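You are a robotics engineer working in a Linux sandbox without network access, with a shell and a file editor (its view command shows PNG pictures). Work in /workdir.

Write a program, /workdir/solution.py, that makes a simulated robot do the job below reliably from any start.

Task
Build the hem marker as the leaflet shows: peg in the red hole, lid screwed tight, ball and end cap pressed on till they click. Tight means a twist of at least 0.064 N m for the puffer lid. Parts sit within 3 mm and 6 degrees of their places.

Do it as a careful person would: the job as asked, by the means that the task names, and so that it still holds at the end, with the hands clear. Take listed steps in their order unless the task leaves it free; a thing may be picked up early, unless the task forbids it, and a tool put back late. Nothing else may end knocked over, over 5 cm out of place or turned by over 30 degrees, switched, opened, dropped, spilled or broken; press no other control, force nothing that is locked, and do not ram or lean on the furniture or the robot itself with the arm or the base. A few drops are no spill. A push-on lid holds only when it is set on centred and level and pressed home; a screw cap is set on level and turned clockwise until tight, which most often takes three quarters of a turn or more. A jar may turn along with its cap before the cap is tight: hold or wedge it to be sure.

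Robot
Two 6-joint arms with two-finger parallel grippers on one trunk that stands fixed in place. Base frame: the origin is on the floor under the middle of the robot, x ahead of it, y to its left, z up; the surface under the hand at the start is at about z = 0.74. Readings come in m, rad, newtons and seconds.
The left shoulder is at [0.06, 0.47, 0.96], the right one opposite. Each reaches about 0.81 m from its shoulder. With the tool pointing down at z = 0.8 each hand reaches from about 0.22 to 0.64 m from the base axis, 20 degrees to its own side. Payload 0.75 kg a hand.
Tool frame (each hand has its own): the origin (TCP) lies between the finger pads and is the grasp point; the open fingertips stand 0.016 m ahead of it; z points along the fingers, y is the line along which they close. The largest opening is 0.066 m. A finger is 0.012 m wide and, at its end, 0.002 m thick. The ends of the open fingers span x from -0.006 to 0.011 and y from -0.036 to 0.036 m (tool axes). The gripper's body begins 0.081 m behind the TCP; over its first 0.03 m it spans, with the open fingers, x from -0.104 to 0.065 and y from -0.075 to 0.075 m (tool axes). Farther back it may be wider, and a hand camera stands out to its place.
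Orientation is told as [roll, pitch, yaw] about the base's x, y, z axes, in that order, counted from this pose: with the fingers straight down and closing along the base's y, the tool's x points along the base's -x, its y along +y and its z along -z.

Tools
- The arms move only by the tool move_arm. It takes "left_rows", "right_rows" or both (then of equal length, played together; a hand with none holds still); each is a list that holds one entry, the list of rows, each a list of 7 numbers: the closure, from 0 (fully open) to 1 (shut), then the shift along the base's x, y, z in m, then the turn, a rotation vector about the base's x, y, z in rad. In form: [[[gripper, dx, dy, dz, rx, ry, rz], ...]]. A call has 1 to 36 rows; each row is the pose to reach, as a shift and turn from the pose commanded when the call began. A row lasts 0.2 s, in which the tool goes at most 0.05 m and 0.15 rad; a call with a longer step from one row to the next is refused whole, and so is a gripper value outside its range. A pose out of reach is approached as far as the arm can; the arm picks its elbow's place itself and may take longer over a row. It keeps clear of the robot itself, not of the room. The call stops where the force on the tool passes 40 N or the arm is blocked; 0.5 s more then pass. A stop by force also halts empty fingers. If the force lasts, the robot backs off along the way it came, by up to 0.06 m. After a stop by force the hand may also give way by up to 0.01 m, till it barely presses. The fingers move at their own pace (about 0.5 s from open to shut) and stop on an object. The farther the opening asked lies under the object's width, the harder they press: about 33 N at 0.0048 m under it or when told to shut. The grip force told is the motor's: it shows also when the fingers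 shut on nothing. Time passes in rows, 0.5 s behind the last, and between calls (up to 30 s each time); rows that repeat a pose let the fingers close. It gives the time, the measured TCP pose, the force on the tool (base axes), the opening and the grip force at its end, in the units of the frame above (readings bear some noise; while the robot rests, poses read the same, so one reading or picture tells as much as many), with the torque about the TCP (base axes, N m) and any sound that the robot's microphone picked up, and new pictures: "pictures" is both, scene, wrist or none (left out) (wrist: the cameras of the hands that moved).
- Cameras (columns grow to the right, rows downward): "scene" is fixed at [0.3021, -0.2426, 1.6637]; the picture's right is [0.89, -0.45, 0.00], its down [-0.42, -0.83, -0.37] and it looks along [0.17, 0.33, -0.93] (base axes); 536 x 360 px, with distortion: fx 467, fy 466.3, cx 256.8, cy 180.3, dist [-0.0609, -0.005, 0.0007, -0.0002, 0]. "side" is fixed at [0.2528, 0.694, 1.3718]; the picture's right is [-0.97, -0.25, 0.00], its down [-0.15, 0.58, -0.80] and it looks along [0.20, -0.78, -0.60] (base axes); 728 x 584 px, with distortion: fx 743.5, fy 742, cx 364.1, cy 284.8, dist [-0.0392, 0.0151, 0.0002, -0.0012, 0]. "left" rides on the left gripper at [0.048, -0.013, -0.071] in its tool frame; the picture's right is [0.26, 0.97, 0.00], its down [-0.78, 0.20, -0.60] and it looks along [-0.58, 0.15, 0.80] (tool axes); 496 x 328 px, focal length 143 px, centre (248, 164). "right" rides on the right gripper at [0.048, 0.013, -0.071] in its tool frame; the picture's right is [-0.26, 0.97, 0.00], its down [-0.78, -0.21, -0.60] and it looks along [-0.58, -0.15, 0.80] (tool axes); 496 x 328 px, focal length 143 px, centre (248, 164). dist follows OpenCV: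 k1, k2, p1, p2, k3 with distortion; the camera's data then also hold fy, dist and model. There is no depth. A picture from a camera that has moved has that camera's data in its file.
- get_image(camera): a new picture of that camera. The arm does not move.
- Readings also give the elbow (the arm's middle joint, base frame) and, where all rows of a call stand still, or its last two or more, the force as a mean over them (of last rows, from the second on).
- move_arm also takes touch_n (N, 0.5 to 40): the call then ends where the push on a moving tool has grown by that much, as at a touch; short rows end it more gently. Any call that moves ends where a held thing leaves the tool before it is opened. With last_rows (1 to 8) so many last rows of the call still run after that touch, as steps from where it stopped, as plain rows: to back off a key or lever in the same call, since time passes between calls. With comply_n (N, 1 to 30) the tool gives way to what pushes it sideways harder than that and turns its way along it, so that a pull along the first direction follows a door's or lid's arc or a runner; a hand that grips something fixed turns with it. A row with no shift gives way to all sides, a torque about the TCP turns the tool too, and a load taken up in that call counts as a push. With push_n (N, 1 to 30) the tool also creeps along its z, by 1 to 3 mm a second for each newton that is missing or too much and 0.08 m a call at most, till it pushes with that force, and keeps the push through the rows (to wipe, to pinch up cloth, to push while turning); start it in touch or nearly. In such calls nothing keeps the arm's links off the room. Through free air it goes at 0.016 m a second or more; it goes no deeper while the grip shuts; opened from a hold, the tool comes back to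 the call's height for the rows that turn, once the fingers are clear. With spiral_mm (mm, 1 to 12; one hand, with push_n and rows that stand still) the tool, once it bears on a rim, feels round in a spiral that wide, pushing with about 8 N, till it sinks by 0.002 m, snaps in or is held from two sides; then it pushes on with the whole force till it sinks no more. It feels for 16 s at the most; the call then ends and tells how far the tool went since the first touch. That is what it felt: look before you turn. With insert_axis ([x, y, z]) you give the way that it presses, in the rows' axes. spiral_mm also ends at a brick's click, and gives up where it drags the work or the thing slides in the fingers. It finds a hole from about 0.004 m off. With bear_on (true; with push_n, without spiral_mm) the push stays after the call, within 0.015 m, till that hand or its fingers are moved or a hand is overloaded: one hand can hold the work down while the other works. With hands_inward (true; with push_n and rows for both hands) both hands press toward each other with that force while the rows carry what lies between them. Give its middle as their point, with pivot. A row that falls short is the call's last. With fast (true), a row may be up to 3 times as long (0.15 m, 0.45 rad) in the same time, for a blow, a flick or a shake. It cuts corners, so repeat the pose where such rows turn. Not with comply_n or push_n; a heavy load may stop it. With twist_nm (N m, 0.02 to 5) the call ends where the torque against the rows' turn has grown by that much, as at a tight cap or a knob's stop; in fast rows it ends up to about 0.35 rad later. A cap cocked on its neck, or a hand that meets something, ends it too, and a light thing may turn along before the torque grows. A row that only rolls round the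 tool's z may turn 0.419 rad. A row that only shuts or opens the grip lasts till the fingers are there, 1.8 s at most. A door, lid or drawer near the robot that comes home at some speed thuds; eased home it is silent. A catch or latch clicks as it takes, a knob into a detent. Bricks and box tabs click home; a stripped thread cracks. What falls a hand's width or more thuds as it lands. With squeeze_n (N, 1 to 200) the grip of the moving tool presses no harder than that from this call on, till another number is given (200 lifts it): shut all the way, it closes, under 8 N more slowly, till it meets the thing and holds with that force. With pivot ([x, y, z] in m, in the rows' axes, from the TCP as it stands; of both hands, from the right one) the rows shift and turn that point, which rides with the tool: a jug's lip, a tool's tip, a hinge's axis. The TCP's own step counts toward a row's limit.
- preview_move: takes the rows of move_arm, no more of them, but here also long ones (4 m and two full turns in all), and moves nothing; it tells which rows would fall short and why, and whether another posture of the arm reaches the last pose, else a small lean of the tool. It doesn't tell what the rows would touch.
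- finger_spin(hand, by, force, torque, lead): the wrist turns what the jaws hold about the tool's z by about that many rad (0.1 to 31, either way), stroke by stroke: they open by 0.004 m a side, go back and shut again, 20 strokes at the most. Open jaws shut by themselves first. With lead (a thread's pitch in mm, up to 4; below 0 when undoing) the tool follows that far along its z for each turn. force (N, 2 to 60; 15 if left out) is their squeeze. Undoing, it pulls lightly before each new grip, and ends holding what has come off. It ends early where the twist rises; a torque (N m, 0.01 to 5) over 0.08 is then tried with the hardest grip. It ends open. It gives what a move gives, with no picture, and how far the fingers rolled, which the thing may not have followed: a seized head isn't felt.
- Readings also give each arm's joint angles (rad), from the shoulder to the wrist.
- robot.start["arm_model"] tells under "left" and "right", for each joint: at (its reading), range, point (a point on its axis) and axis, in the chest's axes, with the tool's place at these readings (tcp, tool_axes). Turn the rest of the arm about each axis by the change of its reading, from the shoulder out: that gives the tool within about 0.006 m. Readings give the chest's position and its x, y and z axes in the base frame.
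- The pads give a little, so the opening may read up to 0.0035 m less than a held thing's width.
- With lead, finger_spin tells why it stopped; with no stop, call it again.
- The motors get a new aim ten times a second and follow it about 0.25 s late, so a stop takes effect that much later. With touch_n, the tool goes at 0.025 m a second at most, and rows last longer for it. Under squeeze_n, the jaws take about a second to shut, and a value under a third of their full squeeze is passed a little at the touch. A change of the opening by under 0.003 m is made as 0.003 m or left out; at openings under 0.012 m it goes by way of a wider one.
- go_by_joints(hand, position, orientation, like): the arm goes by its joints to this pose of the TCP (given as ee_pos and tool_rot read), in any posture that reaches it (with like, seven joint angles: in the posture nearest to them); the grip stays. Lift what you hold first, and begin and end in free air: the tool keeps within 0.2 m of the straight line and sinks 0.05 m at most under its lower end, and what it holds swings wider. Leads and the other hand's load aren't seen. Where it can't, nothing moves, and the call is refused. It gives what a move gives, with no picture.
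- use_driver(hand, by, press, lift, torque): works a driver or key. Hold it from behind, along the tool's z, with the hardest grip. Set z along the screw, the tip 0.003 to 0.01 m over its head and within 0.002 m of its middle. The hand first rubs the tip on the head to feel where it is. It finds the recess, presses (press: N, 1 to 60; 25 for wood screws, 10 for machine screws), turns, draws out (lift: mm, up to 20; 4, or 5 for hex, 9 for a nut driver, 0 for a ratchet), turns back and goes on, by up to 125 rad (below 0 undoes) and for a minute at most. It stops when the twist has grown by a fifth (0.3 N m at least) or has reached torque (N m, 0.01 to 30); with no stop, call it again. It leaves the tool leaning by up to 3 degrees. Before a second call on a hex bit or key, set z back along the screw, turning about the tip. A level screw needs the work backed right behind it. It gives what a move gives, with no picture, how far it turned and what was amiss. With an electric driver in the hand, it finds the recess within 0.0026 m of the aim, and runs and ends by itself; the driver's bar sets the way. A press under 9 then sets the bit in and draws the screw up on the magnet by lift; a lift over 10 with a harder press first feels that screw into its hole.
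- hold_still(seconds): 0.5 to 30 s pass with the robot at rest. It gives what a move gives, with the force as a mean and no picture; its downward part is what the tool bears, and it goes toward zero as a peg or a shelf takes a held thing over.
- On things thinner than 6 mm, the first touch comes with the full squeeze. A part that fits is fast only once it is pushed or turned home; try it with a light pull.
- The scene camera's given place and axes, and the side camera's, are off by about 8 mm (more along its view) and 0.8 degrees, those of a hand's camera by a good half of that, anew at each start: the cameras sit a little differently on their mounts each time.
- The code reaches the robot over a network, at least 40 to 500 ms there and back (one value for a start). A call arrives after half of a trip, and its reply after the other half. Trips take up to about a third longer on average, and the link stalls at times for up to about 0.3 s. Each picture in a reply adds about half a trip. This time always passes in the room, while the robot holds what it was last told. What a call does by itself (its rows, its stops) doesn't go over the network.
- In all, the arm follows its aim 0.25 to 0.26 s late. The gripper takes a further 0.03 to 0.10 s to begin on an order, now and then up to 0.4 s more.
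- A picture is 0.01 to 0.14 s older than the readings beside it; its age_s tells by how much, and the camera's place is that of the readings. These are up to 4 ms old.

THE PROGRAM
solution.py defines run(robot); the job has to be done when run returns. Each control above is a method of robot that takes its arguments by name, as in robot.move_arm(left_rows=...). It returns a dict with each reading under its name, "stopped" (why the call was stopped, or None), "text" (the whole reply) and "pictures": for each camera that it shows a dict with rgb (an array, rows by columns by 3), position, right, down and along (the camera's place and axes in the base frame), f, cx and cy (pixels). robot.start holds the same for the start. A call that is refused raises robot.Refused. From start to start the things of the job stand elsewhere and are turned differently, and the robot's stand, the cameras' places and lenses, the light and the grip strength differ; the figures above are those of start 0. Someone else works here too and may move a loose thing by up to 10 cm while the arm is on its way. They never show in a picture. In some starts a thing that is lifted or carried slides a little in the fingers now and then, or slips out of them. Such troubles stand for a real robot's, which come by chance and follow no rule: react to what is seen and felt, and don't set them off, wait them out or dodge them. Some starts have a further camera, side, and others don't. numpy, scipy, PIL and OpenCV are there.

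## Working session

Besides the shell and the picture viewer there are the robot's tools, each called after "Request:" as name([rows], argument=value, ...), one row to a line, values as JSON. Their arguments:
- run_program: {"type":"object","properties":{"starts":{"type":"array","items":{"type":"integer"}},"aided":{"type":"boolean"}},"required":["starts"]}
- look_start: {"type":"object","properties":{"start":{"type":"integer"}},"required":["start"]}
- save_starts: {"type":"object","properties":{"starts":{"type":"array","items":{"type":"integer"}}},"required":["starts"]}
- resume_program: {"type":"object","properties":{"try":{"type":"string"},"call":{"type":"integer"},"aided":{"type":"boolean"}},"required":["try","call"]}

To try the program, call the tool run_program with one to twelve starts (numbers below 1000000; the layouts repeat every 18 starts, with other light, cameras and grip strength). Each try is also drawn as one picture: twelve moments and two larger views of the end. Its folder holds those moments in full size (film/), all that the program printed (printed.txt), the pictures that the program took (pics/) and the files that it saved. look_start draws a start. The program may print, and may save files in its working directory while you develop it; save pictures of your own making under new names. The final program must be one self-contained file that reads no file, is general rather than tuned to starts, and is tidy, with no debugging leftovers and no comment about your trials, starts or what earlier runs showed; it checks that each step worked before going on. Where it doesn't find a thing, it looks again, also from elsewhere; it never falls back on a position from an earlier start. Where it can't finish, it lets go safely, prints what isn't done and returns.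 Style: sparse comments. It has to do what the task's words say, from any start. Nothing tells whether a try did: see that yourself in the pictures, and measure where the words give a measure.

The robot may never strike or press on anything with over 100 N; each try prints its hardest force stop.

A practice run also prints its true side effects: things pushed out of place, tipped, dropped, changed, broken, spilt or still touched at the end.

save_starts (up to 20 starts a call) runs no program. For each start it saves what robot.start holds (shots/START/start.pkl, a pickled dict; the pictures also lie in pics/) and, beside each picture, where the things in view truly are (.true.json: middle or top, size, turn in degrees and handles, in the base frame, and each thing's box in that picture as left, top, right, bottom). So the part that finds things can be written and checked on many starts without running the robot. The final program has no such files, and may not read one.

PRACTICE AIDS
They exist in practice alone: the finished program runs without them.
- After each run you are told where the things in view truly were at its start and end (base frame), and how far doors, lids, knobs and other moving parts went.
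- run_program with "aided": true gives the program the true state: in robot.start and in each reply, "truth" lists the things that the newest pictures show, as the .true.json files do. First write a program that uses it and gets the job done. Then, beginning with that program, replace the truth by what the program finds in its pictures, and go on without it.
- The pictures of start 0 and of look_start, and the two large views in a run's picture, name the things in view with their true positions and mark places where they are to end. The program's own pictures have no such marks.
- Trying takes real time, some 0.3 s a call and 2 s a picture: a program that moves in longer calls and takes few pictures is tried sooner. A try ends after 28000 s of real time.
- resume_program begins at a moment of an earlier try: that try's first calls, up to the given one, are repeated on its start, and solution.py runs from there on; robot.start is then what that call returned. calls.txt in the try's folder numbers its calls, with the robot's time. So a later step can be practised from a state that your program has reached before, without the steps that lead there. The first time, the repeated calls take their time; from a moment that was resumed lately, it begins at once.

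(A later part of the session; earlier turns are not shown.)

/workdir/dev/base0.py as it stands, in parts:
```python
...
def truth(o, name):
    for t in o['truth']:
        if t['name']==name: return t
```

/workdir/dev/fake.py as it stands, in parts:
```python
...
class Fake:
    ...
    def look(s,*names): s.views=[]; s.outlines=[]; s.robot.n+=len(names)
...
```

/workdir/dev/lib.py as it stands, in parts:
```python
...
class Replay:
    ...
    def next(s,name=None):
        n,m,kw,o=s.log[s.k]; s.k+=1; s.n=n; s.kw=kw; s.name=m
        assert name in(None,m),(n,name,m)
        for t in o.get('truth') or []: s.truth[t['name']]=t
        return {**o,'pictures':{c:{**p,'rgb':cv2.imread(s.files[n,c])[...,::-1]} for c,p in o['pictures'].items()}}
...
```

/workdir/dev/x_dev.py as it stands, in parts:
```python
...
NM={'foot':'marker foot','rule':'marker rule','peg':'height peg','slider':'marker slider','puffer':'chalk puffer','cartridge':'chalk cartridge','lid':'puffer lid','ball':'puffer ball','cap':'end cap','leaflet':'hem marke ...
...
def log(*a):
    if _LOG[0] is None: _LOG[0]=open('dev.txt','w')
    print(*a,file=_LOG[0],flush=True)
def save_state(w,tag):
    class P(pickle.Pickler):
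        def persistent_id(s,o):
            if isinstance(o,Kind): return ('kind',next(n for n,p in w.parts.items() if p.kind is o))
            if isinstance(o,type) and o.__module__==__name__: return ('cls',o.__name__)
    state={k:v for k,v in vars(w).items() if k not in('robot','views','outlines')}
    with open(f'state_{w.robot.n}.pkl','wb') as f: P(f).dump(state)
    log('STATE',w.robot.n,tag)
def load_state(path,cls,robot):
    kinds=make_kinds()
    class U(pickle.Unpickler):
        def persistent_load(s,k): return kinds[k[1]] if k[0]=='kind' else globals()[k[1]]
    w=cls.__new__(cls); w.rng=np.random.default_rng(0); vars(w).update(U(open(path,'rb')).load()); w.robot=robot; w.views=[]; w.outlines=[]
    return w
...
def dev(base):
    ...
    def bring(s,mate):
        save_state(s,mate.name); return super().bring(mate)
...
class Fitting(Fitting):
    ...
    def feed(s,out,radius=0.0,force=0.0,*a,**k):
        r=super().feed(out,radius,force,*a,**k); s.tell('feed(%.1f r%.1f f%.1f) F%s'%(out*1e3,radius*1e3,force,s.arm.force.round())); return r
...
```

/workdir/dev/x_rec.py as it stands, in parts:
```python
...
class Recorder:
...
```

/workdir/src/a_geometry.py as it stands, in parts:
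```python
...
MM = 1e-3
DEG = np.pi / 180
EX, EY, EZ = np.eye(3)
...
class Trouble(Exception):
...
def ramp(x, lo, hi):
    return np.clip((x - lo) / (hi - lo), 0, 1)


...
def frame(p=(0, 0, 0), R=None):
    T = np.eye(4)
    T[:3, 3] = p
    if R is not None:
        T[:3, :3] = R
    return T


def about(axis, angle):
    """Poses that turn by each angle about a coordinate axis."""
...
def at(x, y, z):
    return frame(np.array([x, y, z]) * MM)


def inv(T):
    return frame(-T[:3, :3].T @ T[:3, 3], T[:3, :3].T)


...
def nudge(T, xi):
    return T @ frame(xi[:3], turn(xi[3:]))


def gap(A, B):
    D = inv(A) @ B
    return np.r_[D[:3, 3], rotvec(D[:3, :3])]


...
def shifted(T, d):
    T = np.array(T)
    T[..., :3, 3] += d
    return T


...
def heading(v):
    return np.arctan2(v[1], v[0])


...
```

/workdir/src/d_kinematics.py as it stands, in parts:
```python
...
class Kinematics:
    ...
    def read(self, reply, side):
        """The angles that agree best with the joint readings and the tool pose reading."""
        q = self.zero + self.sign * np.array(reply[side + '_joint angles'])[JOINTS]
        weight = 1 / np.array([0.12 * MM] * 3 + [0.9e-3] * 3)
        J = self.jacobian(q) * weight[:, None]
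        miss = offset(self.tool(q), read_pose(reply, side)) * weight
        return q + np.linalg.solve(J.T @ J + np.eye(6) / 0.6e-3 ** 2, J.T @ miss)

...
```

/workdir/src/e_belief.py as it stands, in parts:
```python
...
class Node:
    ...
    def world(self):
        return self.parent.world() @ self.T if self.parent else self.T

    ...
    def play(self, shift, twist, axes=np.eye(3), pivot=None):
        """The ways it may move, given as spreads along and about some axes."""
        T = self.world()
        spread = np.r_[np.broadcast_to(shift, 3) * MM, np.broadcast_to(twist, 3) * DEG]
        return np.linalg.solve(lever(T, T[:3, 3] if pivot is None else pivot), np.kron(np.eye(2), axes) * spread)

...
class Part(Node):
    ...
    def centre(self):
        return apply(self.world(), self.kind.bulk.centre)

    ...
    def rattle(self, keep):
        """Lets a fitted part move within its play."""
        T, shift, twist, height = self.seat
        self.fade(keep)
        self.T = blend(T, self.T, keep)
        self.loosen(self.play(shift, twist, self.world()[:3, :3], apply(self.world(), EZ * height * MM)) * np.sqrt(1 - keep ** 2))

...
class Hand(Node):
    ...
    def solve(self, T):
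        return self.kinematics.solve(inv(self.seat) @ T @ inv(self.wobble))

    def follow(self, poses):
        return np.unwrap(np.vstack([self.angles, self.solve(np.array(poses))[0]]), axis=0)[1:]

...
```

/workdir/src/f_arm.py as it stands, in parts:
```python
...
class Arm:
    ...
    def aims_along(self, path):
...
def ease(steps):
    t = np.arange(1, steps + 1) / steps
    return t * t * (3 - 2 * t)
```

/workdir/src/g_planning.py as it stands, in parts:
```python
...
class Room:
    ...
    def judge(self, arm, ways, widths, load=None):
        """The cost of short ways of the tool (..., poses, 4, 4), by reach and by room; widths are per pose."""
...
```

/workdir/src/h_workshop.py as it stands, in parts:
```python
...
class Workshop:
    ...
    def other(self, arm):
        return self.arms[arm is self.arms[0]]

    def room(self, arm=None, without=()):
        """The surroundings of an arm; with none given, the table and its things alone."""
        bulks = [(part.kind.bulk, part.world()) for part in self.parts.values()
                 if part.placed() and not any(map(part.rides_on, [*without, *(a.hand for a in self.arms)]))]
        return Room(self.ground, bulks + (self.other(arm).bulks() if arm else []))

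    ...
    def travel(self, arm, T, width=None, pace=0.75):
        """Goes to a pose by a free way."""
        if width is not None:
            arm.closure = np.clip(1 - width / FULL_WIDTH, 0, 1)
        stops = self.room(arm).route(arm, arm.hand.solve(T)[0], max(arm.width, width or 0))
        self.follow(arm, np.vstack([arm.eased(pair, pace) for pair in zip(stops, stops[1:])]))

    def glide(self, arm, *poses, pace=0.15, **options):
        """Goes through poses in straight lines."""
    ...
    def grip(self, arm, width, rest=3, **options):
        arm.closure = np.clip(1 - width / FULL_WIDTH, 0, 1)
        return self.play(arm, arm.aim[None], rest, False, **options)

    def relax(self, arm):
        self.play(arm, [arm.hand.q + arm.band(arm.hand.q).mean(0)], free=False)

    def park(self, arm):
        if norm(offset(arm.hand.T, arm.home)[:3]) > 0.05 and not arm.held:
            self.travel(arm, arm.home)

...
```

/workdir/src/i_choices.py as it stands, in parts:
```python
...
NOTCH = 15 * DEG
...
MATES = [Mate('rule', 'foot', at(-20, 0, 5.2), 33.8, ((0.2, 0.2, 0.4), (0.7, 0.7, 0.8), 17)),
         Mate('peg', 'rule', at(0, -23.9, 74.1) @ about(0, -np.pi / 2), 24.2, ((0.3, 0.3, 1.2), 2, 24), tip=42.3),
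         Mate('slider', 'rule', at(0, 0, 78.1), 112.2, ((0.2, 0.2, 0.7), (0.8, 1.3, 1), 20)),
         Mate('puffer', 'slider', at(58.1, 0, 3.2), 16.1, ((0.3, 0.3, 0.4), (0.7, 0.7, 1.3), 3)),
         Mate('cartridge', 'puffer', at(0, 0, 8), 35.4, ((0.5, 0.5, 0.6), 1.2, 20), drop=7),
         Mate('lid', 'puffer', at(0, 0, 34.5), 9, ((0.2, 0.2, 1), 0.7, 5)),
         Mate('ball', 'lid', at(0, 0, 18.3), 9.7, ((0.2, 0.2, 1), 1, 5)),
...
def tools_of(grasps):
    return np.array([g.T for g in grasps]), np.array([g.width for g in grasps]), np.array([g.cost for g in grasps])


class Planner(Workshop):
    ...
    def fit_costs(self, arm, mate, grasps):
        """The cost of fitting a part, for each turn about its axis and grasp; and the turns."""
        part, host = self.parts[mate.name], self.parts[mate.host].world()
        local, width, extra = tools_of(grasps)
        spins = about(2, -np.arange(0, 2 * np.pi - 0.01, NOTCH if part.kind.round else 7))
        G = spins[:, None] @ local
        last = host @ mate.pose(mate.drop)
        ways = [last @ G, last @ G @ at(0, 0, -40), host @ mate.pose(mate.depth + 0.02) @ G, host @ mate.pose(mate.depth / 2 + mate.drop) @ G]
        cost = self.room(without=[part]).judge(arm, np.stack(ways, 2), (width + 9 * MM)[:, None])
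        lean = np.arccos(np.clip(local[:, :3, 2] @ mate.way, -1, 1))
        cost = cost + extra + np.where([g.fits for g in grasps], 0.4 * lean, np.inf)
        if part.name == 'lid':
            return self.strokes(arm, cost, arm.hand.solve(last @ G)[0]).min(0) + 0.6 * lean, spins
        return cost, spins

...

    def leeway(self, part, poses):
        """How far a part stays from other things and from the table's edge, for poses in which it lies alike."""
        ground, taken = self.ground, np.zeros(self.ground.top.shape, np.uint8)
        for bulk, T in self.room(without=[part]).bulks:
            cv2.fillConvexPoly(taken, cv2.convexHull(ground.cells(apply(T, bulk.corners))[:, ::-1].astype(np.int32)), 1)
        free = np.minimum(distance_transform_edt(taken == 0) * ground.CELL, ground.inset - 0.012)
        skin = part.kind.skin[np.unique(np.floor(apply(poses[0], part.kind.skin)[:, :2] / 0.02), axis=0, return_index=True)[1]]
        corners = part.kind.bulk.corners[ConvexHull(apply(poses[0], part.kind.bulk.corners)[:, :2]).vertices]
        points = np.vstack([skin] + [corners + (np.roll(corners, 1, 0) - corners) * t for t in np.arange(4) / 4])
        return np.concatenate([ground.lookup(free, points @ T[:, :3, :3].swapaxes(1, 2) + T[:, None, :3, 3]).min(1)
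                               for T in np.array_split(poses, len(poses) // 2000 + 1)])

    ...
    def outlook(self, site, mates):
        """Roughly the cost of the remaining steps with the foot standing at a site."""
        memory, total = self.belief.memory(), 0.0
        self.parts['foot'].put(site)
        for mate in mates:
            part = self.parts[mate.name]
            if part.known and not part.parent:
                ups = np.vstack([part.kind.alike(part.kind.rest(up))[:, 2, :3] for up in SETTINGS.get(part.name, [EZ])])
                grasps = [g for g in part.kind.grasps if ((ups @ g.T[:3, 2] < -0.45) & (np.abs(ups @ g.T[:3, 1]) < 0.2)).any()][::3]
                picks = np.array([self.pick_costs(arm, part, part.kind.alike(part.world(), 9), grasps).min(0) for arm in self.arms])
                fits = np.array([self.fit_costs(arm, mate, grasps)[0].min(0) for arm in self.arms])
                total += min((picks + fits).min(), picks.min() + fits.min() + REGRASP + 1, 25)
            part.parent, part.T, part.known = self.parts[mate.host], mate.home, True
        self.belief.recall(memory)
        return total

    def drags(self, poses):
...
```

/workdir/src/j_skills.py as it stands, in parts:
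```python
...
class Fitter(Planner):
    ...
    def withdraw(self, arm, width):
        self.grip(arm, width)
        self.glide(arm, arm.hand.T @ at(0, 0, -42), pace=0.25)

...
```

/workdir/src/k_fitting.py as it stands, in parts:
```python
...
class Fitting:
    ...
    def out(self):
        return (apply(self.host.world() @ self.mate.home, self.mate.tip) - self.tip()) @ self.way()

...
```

```bash
cd /workdir; cat src/k_fitting.py dev/x_dev.py dev/x_try.py dev/x_exp.py dev/x_rec.py dev/build.py dev/fake.py
```

```text
# ---------------------------------------------------------------- fitting

class Fitting:
    """Puts a held part into its place while the other hand watches."""

    def __init__(self, shop, arm, mate, spin):
        self.shop, self.arm, self.mate, self.spin = shop, arm, mate, spin
        self.part, self.host, self.eyes = shop.parts[mate.name], shop.parts[mate.host], []

    def way(self):
        return (self.host.world() @ self.mate.home)[:3, :3] @ self.mate.way

    def tip(self):
        return apply(self.part.world(), self.mate.tip)

    def out(self):
        return (apply(self.host.world() @ self.mate.home, self.mate.tip) - self.tip()) @ self.way()

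    def tool(self, out):
        return self.host.world() @ self.mate.pose(out) @ self.spin @ inv(self.part.T)

    def watch(self):
        foot = self.shop.parts['foot']
        foot.loosen(foot.sliding(0.3, 0.2))
        self.shop.check_hold(self.arm, *self.eyes)
        if not (self.host.placed() and foot.sure):
            raise Trouble(f'the {self.host.name} is not where it was')

    def feed(self, out, radius=0.0, force=0.0, rows=32, twist=0.0, **options):
        """Brings the part to a depth on its line, its tip circling and pushing as told."""
        arm, hand, now, k = self.arm, self.arm.hand, self.out(), np.arange(1, rows + 1)
        poses = [shifted(turned(blend(hand.T, self.tool(now), onto), self.way() * twist * along, self.tip()), self.way() * (now - out) * along)
                 for onto, along in zip(ramp(k, 0, 4), ease(rows))]
        phase = 0.8 * k + self.shop.rng.uniform(0, 2 * np.pi)
        circle = np.c_[np.cos(phase), np.sin(phase)] @ self.part.world()[:3, :2].T * radius * np.sin(np.pi * k / rows)[:, None]
        aims = arm.aims_along(hand.follow(poses) + circle @ arm.sway(self.tip()).T)
        lead = np.outer(ramp(np.r_[0, k], 2, 6), arm.lead(force * self.way(), self.tip()))
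        self.spin = self.spin @ about(2, -twist)
        return self.shop.play(arm, aims + lead, free=False, **options)

    def approach(self):
        shop, arm, depth, eye = self.shop, self.arm, self.mate.depth, self.shop.other(self.arm)
        shop.park(eye)
        shop.travel(arm, self.tool(depth + 0.02))
        self.watch()
        lookout = shop.choose_lookout(arm, self.mate, self.spin)
        if lookout is not None:
            shop.travel(eye, lookout, FULL_WIDTH)
            self.eyes = [eye.side]
            self.watch()

    def enter(self):
        depth = self.mate.depth
        for _ in range(4):
            self.shop.glide(self.arm, self.tool(depth + 5 * MM))
            self.watch()
            for radius in (1.6, 2.2, 3.0):
                self.feed(min(depth, self.out()), radius * MM, 2.0)
                if self.out() < depth - 2.5 * MM:
                    break
            self.watch()
            if self.out() < depth - 2.5 * MM:
                return
        raise Trouble(f'the {self.part.name} does not go in')

    def sink(self):
        goal, stalls = self.mate.drop, 0
        while self.out() > goal + 1.5 * MM and stalls < 3:
            before = self.out()
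            self.feed(max(goal, before - 0.025), (0.6 + 0.5 * stalls) * MM, 1.0 + stalls, 20)
            self.watch()
            stalls += self.out() > before - 1.5 * MM
        return stalls < 3

    def press(self):
        clicks = self.shop.clicks
        for force in (6, 10, 14, 18, 22, 26, 30):
            self.feed(self.out(), 0, force, 8)
            if self.shop.clicks > clicks:
                break
        self.feed(self.out(), 0, 1, 6)
        self.watch()

    def release(self):
        shop, part = self.shop, self.part
        shop.relax(self.arm)
        shop.let_go(self.arm)
        shop.withdraw(self.arm, self.arm.grasp.width + 9 * MM)
        part.attach(self.host)
        part.seat = self.mate.home @ self.spin, *self.mate.play
        part.rattle(0)
        shop.look(self.arm.side, *self.eyes)

    def carry_out(self):
        self.approach()
        self.enter()
        self.sink()
        if self.part.name in ('ball', 'cap'):
            self.press()
        self.release()
import os, sys, types, io, traceback
if __name__ not in sys.modules or sys.modules[__name__].__dict__ is not globals():
    _m=types.ModuleType(__name__); _m.__dict__.update(globals()); sys.modules[__name__]=_m
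NM={'foot':'marker foot','rule':'marker rule','peg':'height peg','slider':'marker slider','puffer':'chalk puffer','cartridge':'chalk cartridge','lid':'puffer lid','ball':'puffer ball','cap':'end cap','leaflet':'hem marker leaflet','rest':'rule rest'}
np.set_printoptions(suppress=True, precision=1, linewidth=200)
_LOG=[None]
def log(*a):
    if _LOG[0] is None: _LOG[0]=open('dev.txt','w')
    print(*a,file=_LOG[0],flush=True)
def save_state(w,tag):
    class P(pickle.Pickler):
        def persistent_id(s,o):
            if isinstance(o,Kind): return ('kind',next(n for n,p in w.parts.items() if p.kind is o))
            if isinstance(o,type) and o.__module__==__name__: return ('cls',o.__name__)
    state={k:v for k,v in vars(w).items() if k not in('robot','views','outlines')}
    with open(f'state_{w.robot.n}.pkl','wb') as f: P(f).dump(state)
    log('STATE',w.robot.n,tag)
def load_state(path,cls,robot):
    kinds=make_kinds()
    class U(pickle.Unpickler):
        def persistent_load(s,k): return kinds[k[1]] if k[0]=='kind' else globals()[k[1]]
    w=cls.__new__(cls); w.rng=np.random.default_rng(0); vars(w).update(U(open(path,'rb')).load()); w.robot=robot; w.views=[]; w.outlines=[]
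    return w
def overlay(view,outlines,s=2,g=0.7):
    im=cv2.resize(view.rgb.clip(0,255),None,fx=s,fy=s,interpolation=cv2.INTER_CUBIC).clip(0,255); im=(255*(im/255.)**g).astype(np.uint8)
    for o in outlines:
        if o.view is view:
            o.place(o.body.world()); uv=np.round(o.uv*s+(s-1)/2).astype(int); hit=(np.abs(o.misses()[0])<0.9)&(o.trust>0.25*o.weight)
            im[uv[:,1].clip(0,len(im)-1),uv[:,0].clip(0,im.shape[1]-1)]=np.where(hit[:,None],(0,255,255),(255,0,255))
    return im[...,::-1]
def dev(base):
  class Dev(base):
    def look(s,*names):
        super().look(*names)
        for n,v in zip(names,s.views): cv2.imwrite(f'look_{s.robot.n:03d}_{n}.png',overlay(v,s.outlines))
        log(s.robot.n,'look',*[n[0] for n in names],' '.join('%s %.2f/%d'%(n[:3],*s.seen(p)) for n,p in s.parts.items() if s.seen(p)[1]>15),*['MISSING '+p.name for p in s.loose() if not p.known])
    def note(s,reply,*a,**k):
        t=reply['text']
        if reply['stopped'] or any(x in t for x in('click','thud','crack','sound','hear')): log(s.robot.n,'REPLY',reply['stopped'],[l for l in t.split('\n') if any(x in l for x in('click','thud','crack','sound','hear'))])
        return super().note(reply,*a,**k)
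    def pick(s,arm,part,T,g):
        log(s.robot.n,'PICK',part.name,arm.side,'z',(T@g.T)[:3,2].round(1),'at',T[:3,3]*1e3,'t %.0f cpu %.0f'%(s.robot.clock,time.process_time())); super().pick(arm,part,T,g)
        log(s.robot.n,'held',gap(g.T,inv(part.T))*np.r_[[1e3]*3,[1/DEG]*3],'width %.1f'%(arm.width*1e3))
    def put(s,arm,T):
        log(s.robot.n,'PUT',arm.held.name,T[:3,3]*1e3,'up',T[2,:3]); super().put(arm,T)
    def drag(s,arm,g,T):
        f=lambda T:'%d,%d,%d'%(T[0,3]*1e3,T[1,3]*1e3,heading(T[:,0])/DEG)
        log(s.robot.n,'DRAG',arm.side,f(s.parts['foot'].world()),'->',f(T)); super().drag(arm,g,T); log('   got',f(s.parts['foot'].world()))
    def bring(s,mate):
        save_state(s,mate.name); return super().bring(mate)
  return Dev

class Fitting(Fitting):
    def tell(s,what):
        T,home=s.part.world(),s.host.world()@s.mate.home; miss=s.tip()-apply(home,s.mate.tip); side=home[:3,:3].T@(miss+s.way()*s.out())
        slant=rotvec(swing(home[:3,2],T[:3,2])) if s.part.kind.round else offset(home,T)[3:]
        log(s.shop.robot.n,'  ',s.mate.name,what,'side',side[:2]*1e3,'past %.1f'%((s.mate.depth-s.out())*1e3),'out %.1f'%(s.out()*1e3),'slant',slant/DEG)
    def watch(s): super().watch(); s.tell('seen')
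    def feed(s,out,radius=0.0,force=0.0,*a,**k):
        r=super().feed(out,radius,force,*a,**k); s.tell('feed(%.1f r%.1f f%.1f) F%s'%(out*1e3,radius*1e3,force,s.arm.force.round())); return r
    def release(s): super().release(); s.tell('free')
    def carry_out(s):
        log(s.shop.robot.n,'FIT',s.mate.name,s.arm.side,'tool z',s.tool(0)[:3,2]); super().carry_out()
RESUME='/workdir/runs/015_start13/state_144.pkl'; UPTO=6
def run(robot):
    r=Recorder(robot)
    if RESUME: w=load_state(RESUME,dev(Fitter),r); r.n=int(RESUME.split('_')[-1][:-4])
    else: w=dev(Fitter)(r); w.survey()
    try:
        troubles=0
        for m in MATES[:UPTO]:
            while w.parts[m.name].parent is not w.parts[m.host]:
                try: w.bring(m)
                except Trouble as t:
                    log(r.n,'TROUBLE',t); troubles+=1
                    if troubles>2 or any(a.held for a in w.arms) and 'where' not in str(t): raise
        save_state(w,'end')
    except Exception:
        log(traceback.format_exc()); print(traceback.format_exc().splitlines()[-1])
RESUME='/workdir/runs/017_start13/state_285.pkl'
def tr(s,*names):
    T=s.shop.robot.truth; return ' | '.join('%s %s y%d t%s'%(n,(np.array(T[NM[n]]['centre'])*1e3).astype(int),T[NM[n]]['yaw'],T[NM[n]].get('tilt')) for n in names)
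class Fitting(Fitting):
    def carry_out(s):
        shop,arm=s.shop,s.arm; s.approach(); depth=s.mate.depth
        shop.glide(arm,s.tool(depth+10*MM)); s.watch()
        for trial in range(12):
            R,F=[(1.6,0.8),(3,1.5),(4.5,1.5),(3,0.6)][trial%4]
            shop.glide(arm,s.tool(depth+4*MM)); s.watch(); log('TRIAL',R,F,tr(s,'lid','cartridge'))
            s.feed(depth-0.5*MM,R*MM,F); log(tr(s,'lid','cartridge'))
            s.watch()
def fix(w):
    for a in w.arms:
        if not hasattr(a,'extra'): a.extra,a.run=np.zeros((2,6)),np.zeros(6)
    for p in w.parts.values():
        if not hasattr(p,'seat'):
            m=next((m for m in MATES if m.name==p.name and p.parent is w.parts[m.host]),None)
            p.seat=m and (m.home@about(2,heading((inv(m.home)@p.T)[:,0])*p.kind.round),*m.play)
            if m: p.rattle(0.3)
def run(robot):
    r=Recorder(robot); w=load_state(RESUME,dev(Fitter),r); r.n=int(RESUME.split('_')[-1][:-4]); fix(w)
    try: w.bring(MATES[5])
    except Exception:
        log(traceback.format_exc()); print(traceback.format_exc().splitlines()[-1])
import pickle, time
class Recorder:
    def __init__(s,robot):
        s.robot,s.Refused,s.start,s.n=robot,robot.Refused,robot.start,0; s.file=open('log.pkl','wb'); s.truth={}; s.keep('start',{},robot.start)
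    def keep(s,name,kw,o):
        for t in o.get('truth') or []: s.truth[t['name']]=t
        pickle.dump((s.n,name,kw,{**o,'pictures':{c:{k:v for k,v in p.items() if k!='rgb'} for c,p in o.get('pictures',{}).items()}}),s.file); s.file.flush(); s.last=o; s.clock=o.get('clock',s.__dict__.get('clock'))
    def __getattr__(s,name):
        def call(**kw):
            s.n+=1; o=getattr(s.robot,name)(**kw); s.keep(name,kw,o); return o
        return call
import glob,sys,os
mods=sys.argv[1] if len(sys.argv)>1 else None
src=''.join(open(f).read() for f in sorted(glob.glob('/workdir/src/*.py')) if not mods or mods=='all' or os.path.basename(f)[0] in mods)
for extra in sys.argv[2:]: src+='\n\n'+open(extra).read()
open('/workdir/solution.py','w').write(src); print(src.count('\n'),'lines')
"""smoke test: python3 dev/fake.py  (runs solution.py's run() against an ideal arm without pictures; resumes need RESUME state)"""
import sys,os,pickle,types,numpy as np
sys.path.insert(0,'/workdir/dev'); os.makedirs('/tmp/fake',exist_ok=True); os.chdir('/tmp/fake')
M=types.ModuleType('<run_path>'); sys.modules['<run_path>']=M; exec(compile(open('/workdir/solution.py').read(),'solution.py','exec'),M.__dict__); globals().update({k:v for k,v in M.__dict__.items() if not k.startswith('__')})
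from scipy.spatial.transform import Rotation
class Fake:
    class Refused(Exception): pass
    def __init__(s,i=13): s.start=pickle.load(open(f'/workdir/shots/{i}/start.pkl','rb')); s.w=None; s.clock=0; s.rng=np.random.default_rng(i); s.width={}; s.calls=0
    def bind(s,w):
        s.w=w; s.q={a.side:a.hand.q.copy() for a in w.arms}; s.cmd={a.side:a.kinematics.tool(a.aim) for a in w.arms}; s.aim={a.side:a.aim for a in w.arms}; s.width={a.side:a.width for a in w.arms}
    def reply(s,text=''):
        o={'clock':s.clock,'stopped':None,'text':text,'pictures':{}}; s.calls+=1
        for a in s.w.arms:
            K,d=a.kinematics,a.side; T=K.tool(s.q[d]); j=np.zeros(7); j[JOINTS]=(s.q[d]-K.zero)*K.sign
            o.update({d+'_ee_pos':T[:3,3],d+'_tool_rot':Rotation.from_matrix(T[:3,:3]@DOWN).as_euler('xyz'),d+'_joint angles':j,d+'_width':s.width[d],d+'_wrist_force':[0,0,0],d+'_wrist_torque':[0,0,0],d+'_grasp_force':0})
        return o
    def move_arm(s,left_rows=None,right_rows=None,**kw):
        text=''
        for a,rows in zip(s.w.arms,(left_rows,right_rows)):
            if rows:
                d=a.side; T0=last=s.cmd[d]; assert 1<=len(rows[0])<=36
                for r in np.array(rows[0]):
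                    T=frame(T0[:3,3]+r[1:4],turn(r[4:])@T0[:3,:3]); o=offset(last,T); assert norm(o[:3])<=0.05 and norm(o[3:])<=0.15,o; last=T
                    s.aim[d]=s.aim[d]+wrap(a.kinematics.solve(T)[0]-s.aim[d]); lo,hi=a.band(s.q[d]); s.q[d]=np.clip(s.q[d],s.aim[d]-hi,s.aim[d]-lo); s.clock+=0.2
                s.cmd[d]=T; s.width[d]=0.066*(1-r[0]) if r[0]<1 else s.expect-0.001
        return s.reply('click')
    def hold_still(s,seconds): return s.reply()
    def get_image(s,camera): return {'pictures':{camera:s.start['pictures'][camera]}}
def blind(fake):
    def look(s,*names): s.views=[]; s.outlines=[]; s.robot.n+=len(names)
    M.Workshop.look=look; M.Workshop.seen=lambda s,p:(0.9,100); M.hunt=lambda *a,**k:0.5
    grip=M.Workshop.grip
    def g(s,arm,width,*a,**k):
        if width==0: fake.expect=arm.grasp.width
        return grip(s,arm,width,*a,**k)
    M.Workshop.grip=g
    take=M.Fitter.take
    def t(s,arm,part,T,grasp): arm.grasp=grasp; return take(s,arm,part,T,grasp)
    M.Fitter.take=t
if __name__=='__main__':
    f=Fake(); blind(f); ls=M.load_state
    def load(path,cls,r):
        w=ls(path,cls,r); f.bind(w); f.expect=next((a.width+0.001 for a in w.arms if a.held),0)
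        r.truth={v:{'centre':[0,0,0],'yaw':0} for v in M.NM.values()}; return w
    M.load_state=load; M.run(f); print(open('dev.txt').read()[-int(sys.argv[1] if len(sys.argv)>1 else 1500):])
```

```bash
cd /workdir; cat runs/018_start13/dev.txt | cut -c1-220 | tail -70; cat dev/show.py dev/calls.py; ls runs/018_start13 | head -30; cat runs/018_start13/printed.txt | tail -30
```

```text
312 look r l foo 0.96/272 rul 0.94/158 sli 0.87/239 puf 0.83/278 lid 0.82/162
312    lid seen side [2.8 0.6] past 0.9 out 8.1 slant [ 0.  -1.3 -0. ]
lid [ 472 -136  882] y-19 t3 | puffer [ 471 -142  846] y-85 t2
STATE 312 on
313    lid feed(8.1 r0.0 f2.0) F[3. 1. 0.] side [3.  2.9] past 1.1 out 7.9 slant [-0.2 -0.1  0. ]
torque [40. 30. 80.] lid [ 474 -136  882] y-78 t3 | puffer [ 471 -142  846] y-86 t2 | foot [466 -92 760] y-85 t0
315 look r l foo 0.98/342 rul 0.98/64 peg 0.95/37 sli 0.86/296 puf 0.82/300 lid 0.96/139 cap 1.00/27
315    lid seen side [2.7 2.3] past 0.6 out 8.4 slant [-0.3 -1.5 -0.1]
open lid [ 476 -139  879] y-81 t25
shut 29.1 9.4 [-20.  60. -20.] lid [ 473 -139  879] y-80 t23
320    lid feed(8.5 r0.0 f2.0) F[5. 3. 1.] side [0.5 2.1] past 1.8 out 7.2 slant [-0.4  0.2  0. ]
torque [ 80.  10. 100.] lid [ 471 -133  878] y-134 t3 | puffer [ 470 -143  845] y-87 t3 | foot [466 -92 760] y-85 t0
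open lid [ 470 -133  879] y-133 t2
shut 29.4 9.3 [-20. -90. -40.] lid [ 470 -132  879] y-133 t2
325    lid feed(7.3 r0.0 f2.0) F[4. 2. 2.] side [2.6 1.5] past 2.2 out 6.8 slant [-0.3 -0.2  0. ]
torque [-30.  30. 100.] lid [ 473 -132  878] y167 t2 | puffer [ 472 -142  846] y-86 t2 | foot [466 -92 760] y-85 t0
open lid [ 471 -132  879] y167 t2
shut 29.1 9.5 [-50.  70. -40.] lid [ 468 -133  879] y166 t2
330    lid feed(7.1 r0.0 f2.0) F[6. 2. 3.] side [2.8 3.4] past 1.6 out 7.4 slant [-0.1 -0.2 -0. ]
torque [-40. 120.  90.] lid [ 475 -129  879] y107 t3 | puffer [ 474 -140  847] y-84 t3 | foot [466 -92 760] y-85 t0
332 look r l foo 0.98/354 rul 0.97/67 peg 0.98/38 sli 0.92/326 puf 0.81/271 lid 0.85/146 cap 0.93/27
332    lid seen side [-0.8 -0.2] past 5.3 out 3.7 slant [-1.1 -0.2  0.1]
open lid [ 471 -133  878] y105 t2
shut 28.5 8.6 [-90.  80.  10.] lid [ 476 -131  879] y106 t5
337    lid feed(4.0 r0.0 f2.0) F[5. 4. 2.] side [ 0.2 -1.9] past 6.5 out 2.5 slant [-0.4  0.1  0. ]
torque [40. 30. 80.] lid [ 473 -132  878] y48 t4 | puffer [ 472 -142  846] y-86 t4 | foot [466 -92 760] y-85 t0
open lid [ 471 -132  878] y49 t2
shut 28.6 8.7 [-20.  80.  60.] lid [ 475 -131  879] y50 t4
342    lid feed(2.6 r0.0 f2.0) F[4. 4. 1.] side [ 0.2 -2.1] past 7.7 out 1.3 slant [-0.2 -0.1  0. ]
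torque [110.   0.  50.] lid [ 474 -133  877] y-10 t4 | puffer [ 473 -142  846] y-85 t4 | foot [466 -92 760] y-85 t0
open lid [ 471 -133  878] y-10 t2
shut 29.0 9.7 [-40.  30. -40.] lid [ 476 -131  879] y-8 t5
347    lid feed(1.3 r0.0 f2.0) F[4. 3. 1.] side [ 0.1 -2.6] past 9.2 out -0.2 slant [-0.2  0.3  0. ]
torque [20. 30. 80.] lid [ 475 -133  877] y-67 t5 | puffer [ 473 -143  846] y-85 t5 | foot [466 -92 760] y-85 t0
349 look r l foo 0.98/371 rul 0.90/66 peg 0.94/39 sli 0.92/312 puf 0.82/254 lid 0.92/141 cap 1.00/26
349    lid seen side [-0.2 -0. ] past 6.0 out 3.0 slant [-1.4 -0.   0.1]
open lid [ 471 -132  877] y-68 t2
shut 28.2 9.5 [-90.  80.   0.] lid [ 475 -131  878] y-67 t4
354    lid feed(3.2 r0.0 f2.0) F[4. 2. 2.] side [-1.3 -1. ] past 6.8 out 2.2 slant [-0.1  0.   0. ]
torque [-20.  80. 100.] lid [ 475 -132  877] y-128 t5 | puffer [ 473 -142  846] y-85 t5 | foot [466 -92 760] y-85 t0
open lid [ 471 -132  877] y-129 t2
shut 29.0 7.6 [-60.  30. -30.] lid [ 475 -130  878] y-127 t3
359    lid feed(2.5 r0.0 f2.0) F[5. 4. 2.] side [-1.9 -2.8] past 7.8 out 1.2 slant [ 0.  -0.3 -0. ]
torque [40. 20. 40.] lid [ 473 -134  876] y173 t4 | puffer [ 473 -143  845] y-85 t4 | foot [466 -92 760] y-85 t0
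open lid [ 471 -133  877] y173 t2
shut 28.8 8.9 [-50.  30. -70.] lid [ 478 -130  878] y176 t5
364    lid feed(1.2 r0.0 f2.0) F[6. 5. 1.] side [-3.6 -5.7] past 9.6 out -0.6 slant [ 0.  -0.1 -0. ]
torque [50. 20. 50.] lid [ 473 -135  877] y120 t6 | puffer [ 471 -143  846] y-86 t6 | foot [466 -92 760] y-85 t0
366 look r l foo 0.97/355 rul 0.90/68 peg 0.90/42 sli 0.91/322 puf 0.75/251 lid 0.85/137 cap 1.00/27
366    lid seen side [-0.4 -0.4] past 6.7 out 2.3 slant [-1.1  0.7  0.1]
open lid [ 470 -132  876] y121 t2
shut 29.0 9.2 [-80.  60.  60.] lid [ 472 -132  876] y121 t2
371    lid feed(2.3 r0.0 f2.0) F[3. 2. 1.] side [-1.4 -2.6] past 7.8 out 1.2 slant [-0.1 -0.   0. ]
torque [ 70. -40.  60.] lid [ 471 -133  875] y60 t3 | puffer [ 471 -143  845] y-87 t3 | foot [466 -92 760] y-85 t0
open lid [ 471 -132  876] y60 t2
shut 29.0 9.0 [-60. 120.  40.] lid [ 474 -131  876] y62 t2
376    lid feed(1.5 r0.0 f2.0) F[5. 7. 1.] side [-2.9 -5.6] past 9.0 out 0.0 slant [ 0.3  0.  -0. ]
torque [ 60. -10.  30.] lid [ 472 -135  874] y9 t5 | puffer [ 470 -144  844] y-87 t5 | foot [466 -92 760] y-85 t0
open lid [ 470 -132  874] y10 t2
shut 30.2 9.0 [  0.  20. -20.] lid [ 478 -130  876] y11 t5
381    lid feed(0.2 r0.0 f2.0) F[5. 8. 1.] side [ -6.5 -11.3] past 9.2 out -0.2 slant [ 0.2 -0.2 -0. ]
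torque [40.  0. 30.] lid [ 468 -137  874] y-54 t7 | puffer [ 468 -144  844] y-87 t7 | foot [466 -92 760] y-85 t0
383 look r l foo 0.97/356 rul 0.98/69 peg 0.87/44 sli 0.85/294 puf 0.73/283 lid 0.34/162 cap 0.96/27
383    lid seen side [ -5.7 -12.5] past 5.5 out 3.5 slant [-2.6  0.6  0.2]
open lid [ 469 -132  874] y-53 t2
shut 25.3 8.6 [-200.  250.  -10.] lid [ 478 -127  876] y-57 t5
388    lid feed(3.4 r0.0 f2.0) F[8. 9. 2.] side [ -4.4 -14.4] past 1.2 out 7.8 slant [ 1.  -0.6 -0.1]
torque [-40.  80.  80.] lid [ 469 -152  877] y-114 t11 | puffer [ 470 -156  847] y-100 t11 | foot [ 481 -102  761] y-99 t1
open lid [ 476 -141  874] y-113 t2
shut 0.0 25.2 [-30.  60.  20.] lid [ 475 -140  874] y-113 t1
import sys,glob,cv2,numpy as np
run=glob.glob('/workdir/runs/'+sys.argv[1])[0]; z=float(sys.argv[2]); ims=[]
for a in sys.argv[3:]:
    a=a.split('@'); box=[int(x) for x in a[1].split(',')] if len(a)>1 else None
    for f in sorted(glob.glob(f'{run}/look_{int(a[0].rstrip("lrs")):03d}_{a[0][-1] if a[0][-1] in "lrs" else ""}*.png')):
        im=cv2.imread(f)
        if box: im=cv2.warpAffine(im,np.array([[1,0,box[2]-2*box[0]],[0,1,box[2]-2*box[1]]],float),(2*box[2],2*box[2]))
        im=cv2.resize(im,None,fx=z,fy=z,interpolation=cv2.INTER_AREA if z<1 else cv2.INTER_NEAREST); cv2.putText(im,f.split('look_')[1][:-4],(3,14),0,0.5,(0,255,255)); ims.append(im)
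h,w=max(i.shape[0] for i in ims),max(i.shape[1] for i in ims); c=max(1,min(len(ims),1500//w)); W=np.zeros((-(-len(ims)//c)*h,c*w,3),np.uint8)
for k,im in enumerate(ims): W[k//c*h:k//c*h+im.shape[0],k%c*w:k%c*w+im.shape[1]]=im
cv2.imwrite('/workdir/v/a.png',W)
import sys; sys.path.insert(0,'/workdir/dev')
from lib import *
d,L=read_log(sys.argv[1]); a,b=int(sys.argv[2]),int(sys.argv[3]); np.set_printoptions(precision=1); names=sys.argv[4:]; last={}
for n,m,kw,o in L:
    tr=''
    for t in o.get('truth') or []:
        if any(x in t['name'].split()[-1] for x in names) and t!=last.get(t['name']): tr+=' | %s %s %d %s'%(t['name'].split()[-1],(np.array(t['centre'])*1e3).astype(int),t['yaw'],t.get('tilt')); last[t['name']]=t
    if a<=n<=b and (m!='get_image' or tr):
        s=next((k[:-5] for k in kw if k.endswith('_rows') and k!='last_rows'),kw.get('hand'))
        if s: r=np.array(kw[s+'_rows'][0]) if m=='move_arm' else np.zeros((1,7)); print(n,s[0],len(r),'g%.2f'%r[-1,0],r[-1,1:4]*1e3,'->',np.array(o[s+'_ee_pos'])*1e3,'w%.1f'%(o[s+'_width']*1e3),'F',np.array(o.get(s+'_mean force',o[s+'_wrist_force'])).round(),o['stopped'] or '',tr)
        else: print(n,m,tr)
calls.txt
dev.txt
film
film.png
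log.pkl
look_289_scene.png
look_291_right.png
look_293_right.png
look_297_right.png
look_299_right.png
look_303_left.png
look_303_right.png
look_306_left.png
look_306_right.png
look_309_left.png
look_309_right.png
look_312_left.png
look_312_right.png
look_315_left.png
look_315_right.png
look_332_left.png
look_332_right.png
look_349_left.png
look_349_right.png
look_366_left.png
look_366_right.png
look_383_left.png
look_383_right.png
pics
printed.txt
```

View /workdir/start0/pics/000_side.png

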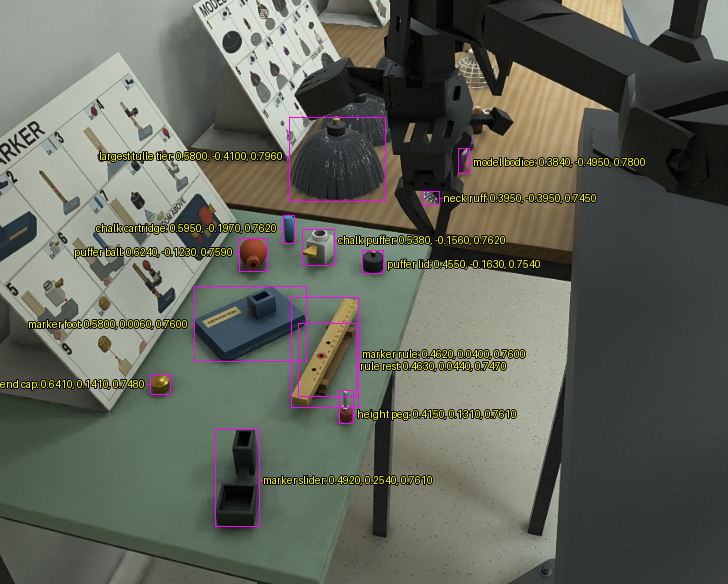

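```bash
cd /workdir; python3 - <<'E'
import re
p='src/i_choices.py'; s=open(p).read()
old=s[s.index("        cost = cost + extra + np.where([g.fits"):s.index("    def leeway(")]
new='''        return cost + extra + np.where([g.fits for g in grasps], 0.4 * lean, np.inf), spins

    def choose_stroke(self, grasps):
        """The cost, arm and grasp for turning the lid, the turn to start from and the stroke's span."""
        lid, (local, width, extra) = self.parts['lid'], tools_of(grasps)
        G = lid.world() @ about(2, -NOTCH * np.arange(24))[:, None] @ local
        lean, options = np.arccos(np.clip(-local[:, 2, 2], -1, 1)), []
        for arm in self.arms:
            cost = self.room(without=[lid]).judge(arm, np.stack([G, G @ at(0, 0, -40), shifted(G, -EZ * 4 * MM)], 2), (width + 10 * MM)[:, None])
            angles = arm.hand.solve(G)[0]
            cost = np.where(np.abs(np.roll(angles, -1, 0) - angles).max(-1) < 0.8, cost + extra + lean, np.inf)
            worst = np.maximum.accumulate([np.roll(cost, -k, 0) for k in range(9)])
            total = worst + np.array([np.inf] * 2 + [6 / k - 0.6 for k in range(2, 9)])[:, None, None]
            span, start, g = np.unravel_index(total.argmin(), total.shape)
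            options.append((total.min(), arm, grasps[g], -start * NOTCH, span * NOTCH))
        return min(options, key=lambda option: option[0])

'''
s=s.replace(old,new)
s=s.replace("""            part.parent, part.T, part.known = self.parts[mate.host], mate.home, True
""","""            part.parent, part.T, part.known = self.parts[mate.host], mate.home, True
            if part.name == 'lid':
                total += min(self.choose_stroke(part.kind.grasps[::2])[0], 25)
""")
open(p,'w').write(s)
p='src/k_fitting.py'; s=open(p).read()
s=s.replace("""            for radius in (1.6, 2.2, 3.0):
                self.feed(min(depth, self.out()), radius * MM, 2.0)""","""            for radius, force in ((1.6, 1.0), (2.6, 1.5), (3.6, 2.0)):
                self.feed(min(depth - 0.5 * MM, self.out()), radius * MM, force)""")
s=s.replace("""goal, stalls = self.mate.drop, 0""","""goal, stalls = self.mate.drop, 0""")
s+='''

class Screwing:
    """Turns the lid on its thread, stroke by stroke."""
    PITCH = 2.5 * MM

    def __init__(self, shop):
        self.shop, self.lid = shop, shop.parts['lid']
        cost, self.arm, self.grasp, self.start, self.span = shop.choose_stroke(self.lid.kind.grasps)
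        if np.isinf(cost):
            raise Trouble('no way to turn the lid')

    def tool(self, angle):
        return self.lid.world() @ about(2, self.start - angle) @ self.grasp.T

    def swing_to(self, a, b, rows, force=0.0, **options):
        arm, k = self.arm, np.arange(1, rows + 1)
        astray = gap(self.tool(a), arm.hand.T)
        poses = [nudge(self.tool(a + (b - a) * along), astray * (1 - along)) for along in ease(rows)]
        lead = np.outer(ramp(np.r_[0, k], 0, 3), arm.lead(-force * EZ, self.lid.centre()))
        return self.shop.play(arm, arm.aims_along(arm.hand.follow(poses)) + lead, free=False, **options)

    def sunk(self, angle):
        T, *play = self.lid.seat
        down = frame(-EZ * self.PITCH * angle / (2 * np.pi))
        self.lid.T, self.lid.seat = self.lid.T @ down, (T @ down, *play)
'''
open(p,'w').write(s)
E
sed -i "s/Mate('lid', 'puffer', at(0, 0, 34.5), 9, ((0.2, 0.2, 1), 0.7, 5))/Mate('lid', 'puffer', at(0, 0, 34.5), 9, ((0.2, 0.2, 1), 0.7, 5), drop=5)/" src/i_choices.py
cat > dev/x_exp.py <<'E'
RESUME='/workdir/runs/017_start13/state_285.pkl'
def tr(w,*names):
    T=w.robot.truth; return ' | '.join('%s %s y%d t%s'%(n[:3],(np.array(T[NM[n]]['centre'])*1e3).round(1),T[NM[n]]['yaw'],T[NM[n]].get('tilt')) for n in names)
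def fix(w):
    for a in w.arms:
        if not hasattr(a,'extra'): a.extra,a.run=np.zeros((2,6)),np.zeros(6)
    for p in w.parts.values():
        if not hasattr(p,'seat'):
            m=next((m for m in MATES if m.name==p.name and p.parent is w.parts[m.host]),None)
            p.seat=m and (m.home@about(2,heading((inv(m.home)@p.T)[:,0])*p.kind.round),*m.play)
            if m: p.rattle(0.3)
def run(robot):
    r=Recorder(robot); w=load_state(RESUME,dev(Fitter),r); r.n=int(RESUME.split('_')[-1][:-4]); fix(w)
    try:
        w.bring(MATES[5]); lid=w.parts['lid']; log(tr(w,'lid','puffer'))
        lid.seat=(at(0,0,39.7),*lid.seat[1:]); save_state(w,'on')
        s=Screwing(w); arm=s.arm; log('STROKE',arm.side,s.start/DEG,s.span/DEG,s.tool(0)[:3,2])
        w.park(w.other(arm)); w.travel(arm,s.tool(0)@at(0,0,-40),40*MM); w.look(arm.side); w.glide(arm,s.tool(0),free=False)
        still=0
        for k in range(24):
            w.look(arm.side); w.glide(arm,s.tool(0),free=False); z=r.truth[NM['lid']]['centre'][2]; y0=r.truth[NM['lid']]['yaw']
            log(r.n,'before',gap(s.tool(0),arm.hand.T)[:3]*1e3,'lid z %.1f'%(lid.T[2,3]*1e3),tr(w,'lid','puffer')); save_state(w,k)
            w.grip(arm,0,squeeze_n=10); tq=lambda:(np.array(r.last[arm.side+'_wrist_torque'])*1e3).round()
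            log('  shut %.1f %.1f'%(arm.width*1e3,r.last[arm.side+'_grasp_force']),tq(),tr(w,'lid'))
            n=1 if z>0.8755 else int(s.span/NOTCH+0.5)
            for j in range(n):
                s.swing_to(s.span*j/n,s.span*(j+1)/n,int(s.span/n/0.08)+3,1.0)
                log('  turn',tq(),'gap6 %.1f'%((arm.aim-arm.hand.q)[5]*1e3),'F',arm.force.round(),tr(w,'lid','puffer','foot'))
            went=(y0-r.truth[NM['lid']]['yaw'])%360; s.sunk(went*DEG if went<200 else 0)
            w.relax(arm); w.grip(arm,40*MM); s.swing_to(s.span,0,int(s.span/0.1)+3)
            still+=went<15 or went>300
            if still>1: break
        w.withdraw(arm,40*MM); w.look(arm.side); log('lid z %.1f'%(lid.T[2,3]*1e3),tr(w,'lid','puffer')); save_state(w,'tight')
    except Exception:
        log(traceback.format_exc()); print(traceback.format_exc().splitlines()[-1])
E
python3 dev/build.py all dev/x_rec.py dev/x_dev.py dev/x_exp.py; time python3 dev/fake.py 2500
```

```text
2050 lines
'click']
  shut 29.0 0.0 [0. 0. 0.] lid [0. 0. 0.] y0 tNone
323 REPLY None ['click']
  turn [0. 0. 0.] gap6 5.0 F [0 0 0] lid [0. 0. 0.] y0 tNone | puf [0. 0. 0.] y0 tNone | foo [0. 0. 0.] y0 tNone
324 REPLY None ['click']
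  turn [0. 0. 0.] gap6 5.0 F [0 0 0] lid [0. 0. 0.] y0 tNone | puf [0. 0. 0.] y0 tNone | foo [0. 0. 0.] y0 tNone
325 REPLY None ['click']
  turn [0. 0. 0.] gap6 5.0 F [0 0 0] lid [0. 0. 0.] y0 tNone | puf [0. 0. 0.] y0 tNone | foo [0. 0. 0.] y0 tNone
326 REPLY None ['click']
  turn [0. 0. 0.] gap6 5.0 F [0 0 0] lid [0. 0. 0.] y0 tNone | puf [0. 0. 0.] y0 tNone | foo [0. 0. 0.] y0 tNone
327 REPLY None ['click']
  turn [0. 0. 0.] gap6 5.0 F [0 0 0] lid [0. 0. 0.] y0 tNone | puf [0. 0. 0.] y0 tNone | foo [0. 0. 0.] y0 tNone
328 REPLY None ['click']
  turn [0. 0. 0.] gap6 5.0 F [0 0 0] lid [0. 0. 0.] y0 tNone | puf [0. 0. 0.] y0 tNone | foo [0. 0. 0.] y0 tNone
329 REPLY None ['click']
330 REPLY None ['click']
331 REPLY None ['click']
332 look r lea 0.90/100 foo 0.90/100 res 0.90/100 rul 0.90/100 peg 0.90/100 sli 0.90/100 puf 0.90/100 car 0.90/100 lid 0.90/100 bal 0.90/100 cap 0.90/100
333 REPLY None ['click']
333 before [-0.  0.  0.] lid z 34.5 lid [0. 0. 0.] y0 tNone | puf [0. 0. 0.] y0 tNone
STATE 333 1
334 REPLY None ['click']
  shut 29.0 0.0 [0. 0. 0.] lid [0. 0. 0.] y0 tNone
335 REPLY None ['click']
  turn [0. 0. 0.] gap6 5.0 F [0 0 0] lid [0. 0. 0.] y0 tNone | puf [0. 0. 0.] y0 tNone | foo [0. 0. 0.] y0 tNone
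336 REPLY None ['click']
  turn [0. 0. 0.] gap6 5.0 F [0 0 0] lid [0. 0. 0.] y0 tNone | puf [0. 0. 0.] y0 tNone | foo [0. 0. 0.] y0 tNone
337 REPLY None ['click']
  turn [0. 0. 0.] gap6 5.0 F [0 0 0] lid [0. 0. 0.] y0 tNone | puf [0. 0. 0.] y0 tNone | foo [0. 0. 0.] y0 tNone
338 REPLY None ['click']
  turn [0. 0. 0.] gap6 5.0 F [0 0 0] lid [0. 0. 0.] y0 tNone | puf [0. 0. 0.] y0 tNone | foo [0. 0. 0.] y0 tNone
339 REPLY None ['click']
  turn [0. 0. 0.] gap6 5.0 F [0 0 0] lid [0. 0. 0.] y0 tNone | puf [0. 0. 0.] y0 tNone | foo [0. 0. 0.] y0 tNone
340 REPLY None ['click']
  turn [0. 0. 0.] gap6 5.0 F [0 0 0] lid [0. 0. 0.] y0 tNone | puf [0. 0. 0.] y0 tNone | foo [0. 0. 0.] y0 tNone
341 REPLY None ['click']
342 REPLY None ['click']
343 REPLY None ['click']
344 REPLY None ['click']
345 REPLY None ['click']
346 look r lea 0.90/100 foo 0.90/100 res 0.90/100 rul 0.90/100 peg 0.90/100 sli 0.90/100 puf 0.90/100 car 0.90/100 lid 0.90/100 bal 0.90/100 cap 0.90/100
lid z 34.5 lid [0. 0. 0.] y0 tNone | puf [0. 0. 0.] y0 tNone
STATE 346 tight

real	0m4.042s
user	0m5.096s
sys	0m0.188s
```

Request:
resume_program(try="017_start13", call=285, aided=true)

```text
start 13: the program ran to its end; ended at 972 s after 159 calls; force stops 0; side effects: none; picture: runs/020_start13/film.png
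truly, at the start (base frame, m): marker foot middle [0.466, -0.092, 0.76], turned -85.0 degrees; marker rule middle [0.335, -0.069, 0.76], turned 173.0 degrees; height peg middle [0.355, 0.159, 0.761], turned -46.0 degrees; marker slider middle [0.462, 0.184, 0.761], turned 11.0 degrees; chalk puffer middle [0.371, -0.216, 0.762], turned -51.0 degrees; chalk cartridge middle [0.511, -0.244, 0.762], turned 162.0 degrees; puffer lid middle [0.454, -0.213, 0.754], turned -93.0 degrees; puffer ball middle [0.376, -0.305, 0.759], turned 130.0 degrees; end cap middle [0.393, 0.017, 0.748], turned 40.0 degrees; rule rest middle [0.336, -0.065, 0.747], turned -97.0 degrees; hem marker leaflet middle [0.648, 0.052, 0.873], turned -90.0 degrees; largest tulle tier middle [0.48, -0.46, 0.796], turned 90.0 degrees; neck ruff middle [0.295, -0.445, 0.745], turned 90.0 degrees; model bodice middle [0.284, -0.545, 0.78], turned -90.0 degrees
truly, at the end (base frame, m): marker foot middle [0.466, -0.092, 0.76], turned -86.0 degrees; marker rule middle [0.464, -0.074, 0.845], turned -86.0 degrees; height peg middle [0.457, -0.073, 0.82], turned -87.0 degrees; marker slider middle [0.467, -0.105, 0.842], turned -86.0 degrees; chalk puffer middle [0.469, -0.142, 0.845], turned -87.0 degrees; chalk cartridge middle [0.468, -0.131, 0.853], turned 102.0 degrees; puffer lid middle [0.469, -0.132, 0.874], turned -92.0 degrees; puffer ball middle [0.376, -0.305, 0.759], turned 130.0 degrees; end cap middle [0.393, 0.017, 0.748], turned 40.0 degrees; rule rest middle [0.336, -0.065, 0.747], turned -97.0 degrees; hem marker leaflet middle [0.648, 0.052, 0.873], turned -90.0 degrees; largest tulle tier middle [0.48, -0.46, 0.796], turned 90.0 degrees; neck ruff middle [0.295, -0.445, 0.745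], turned 90.0 degrees
```

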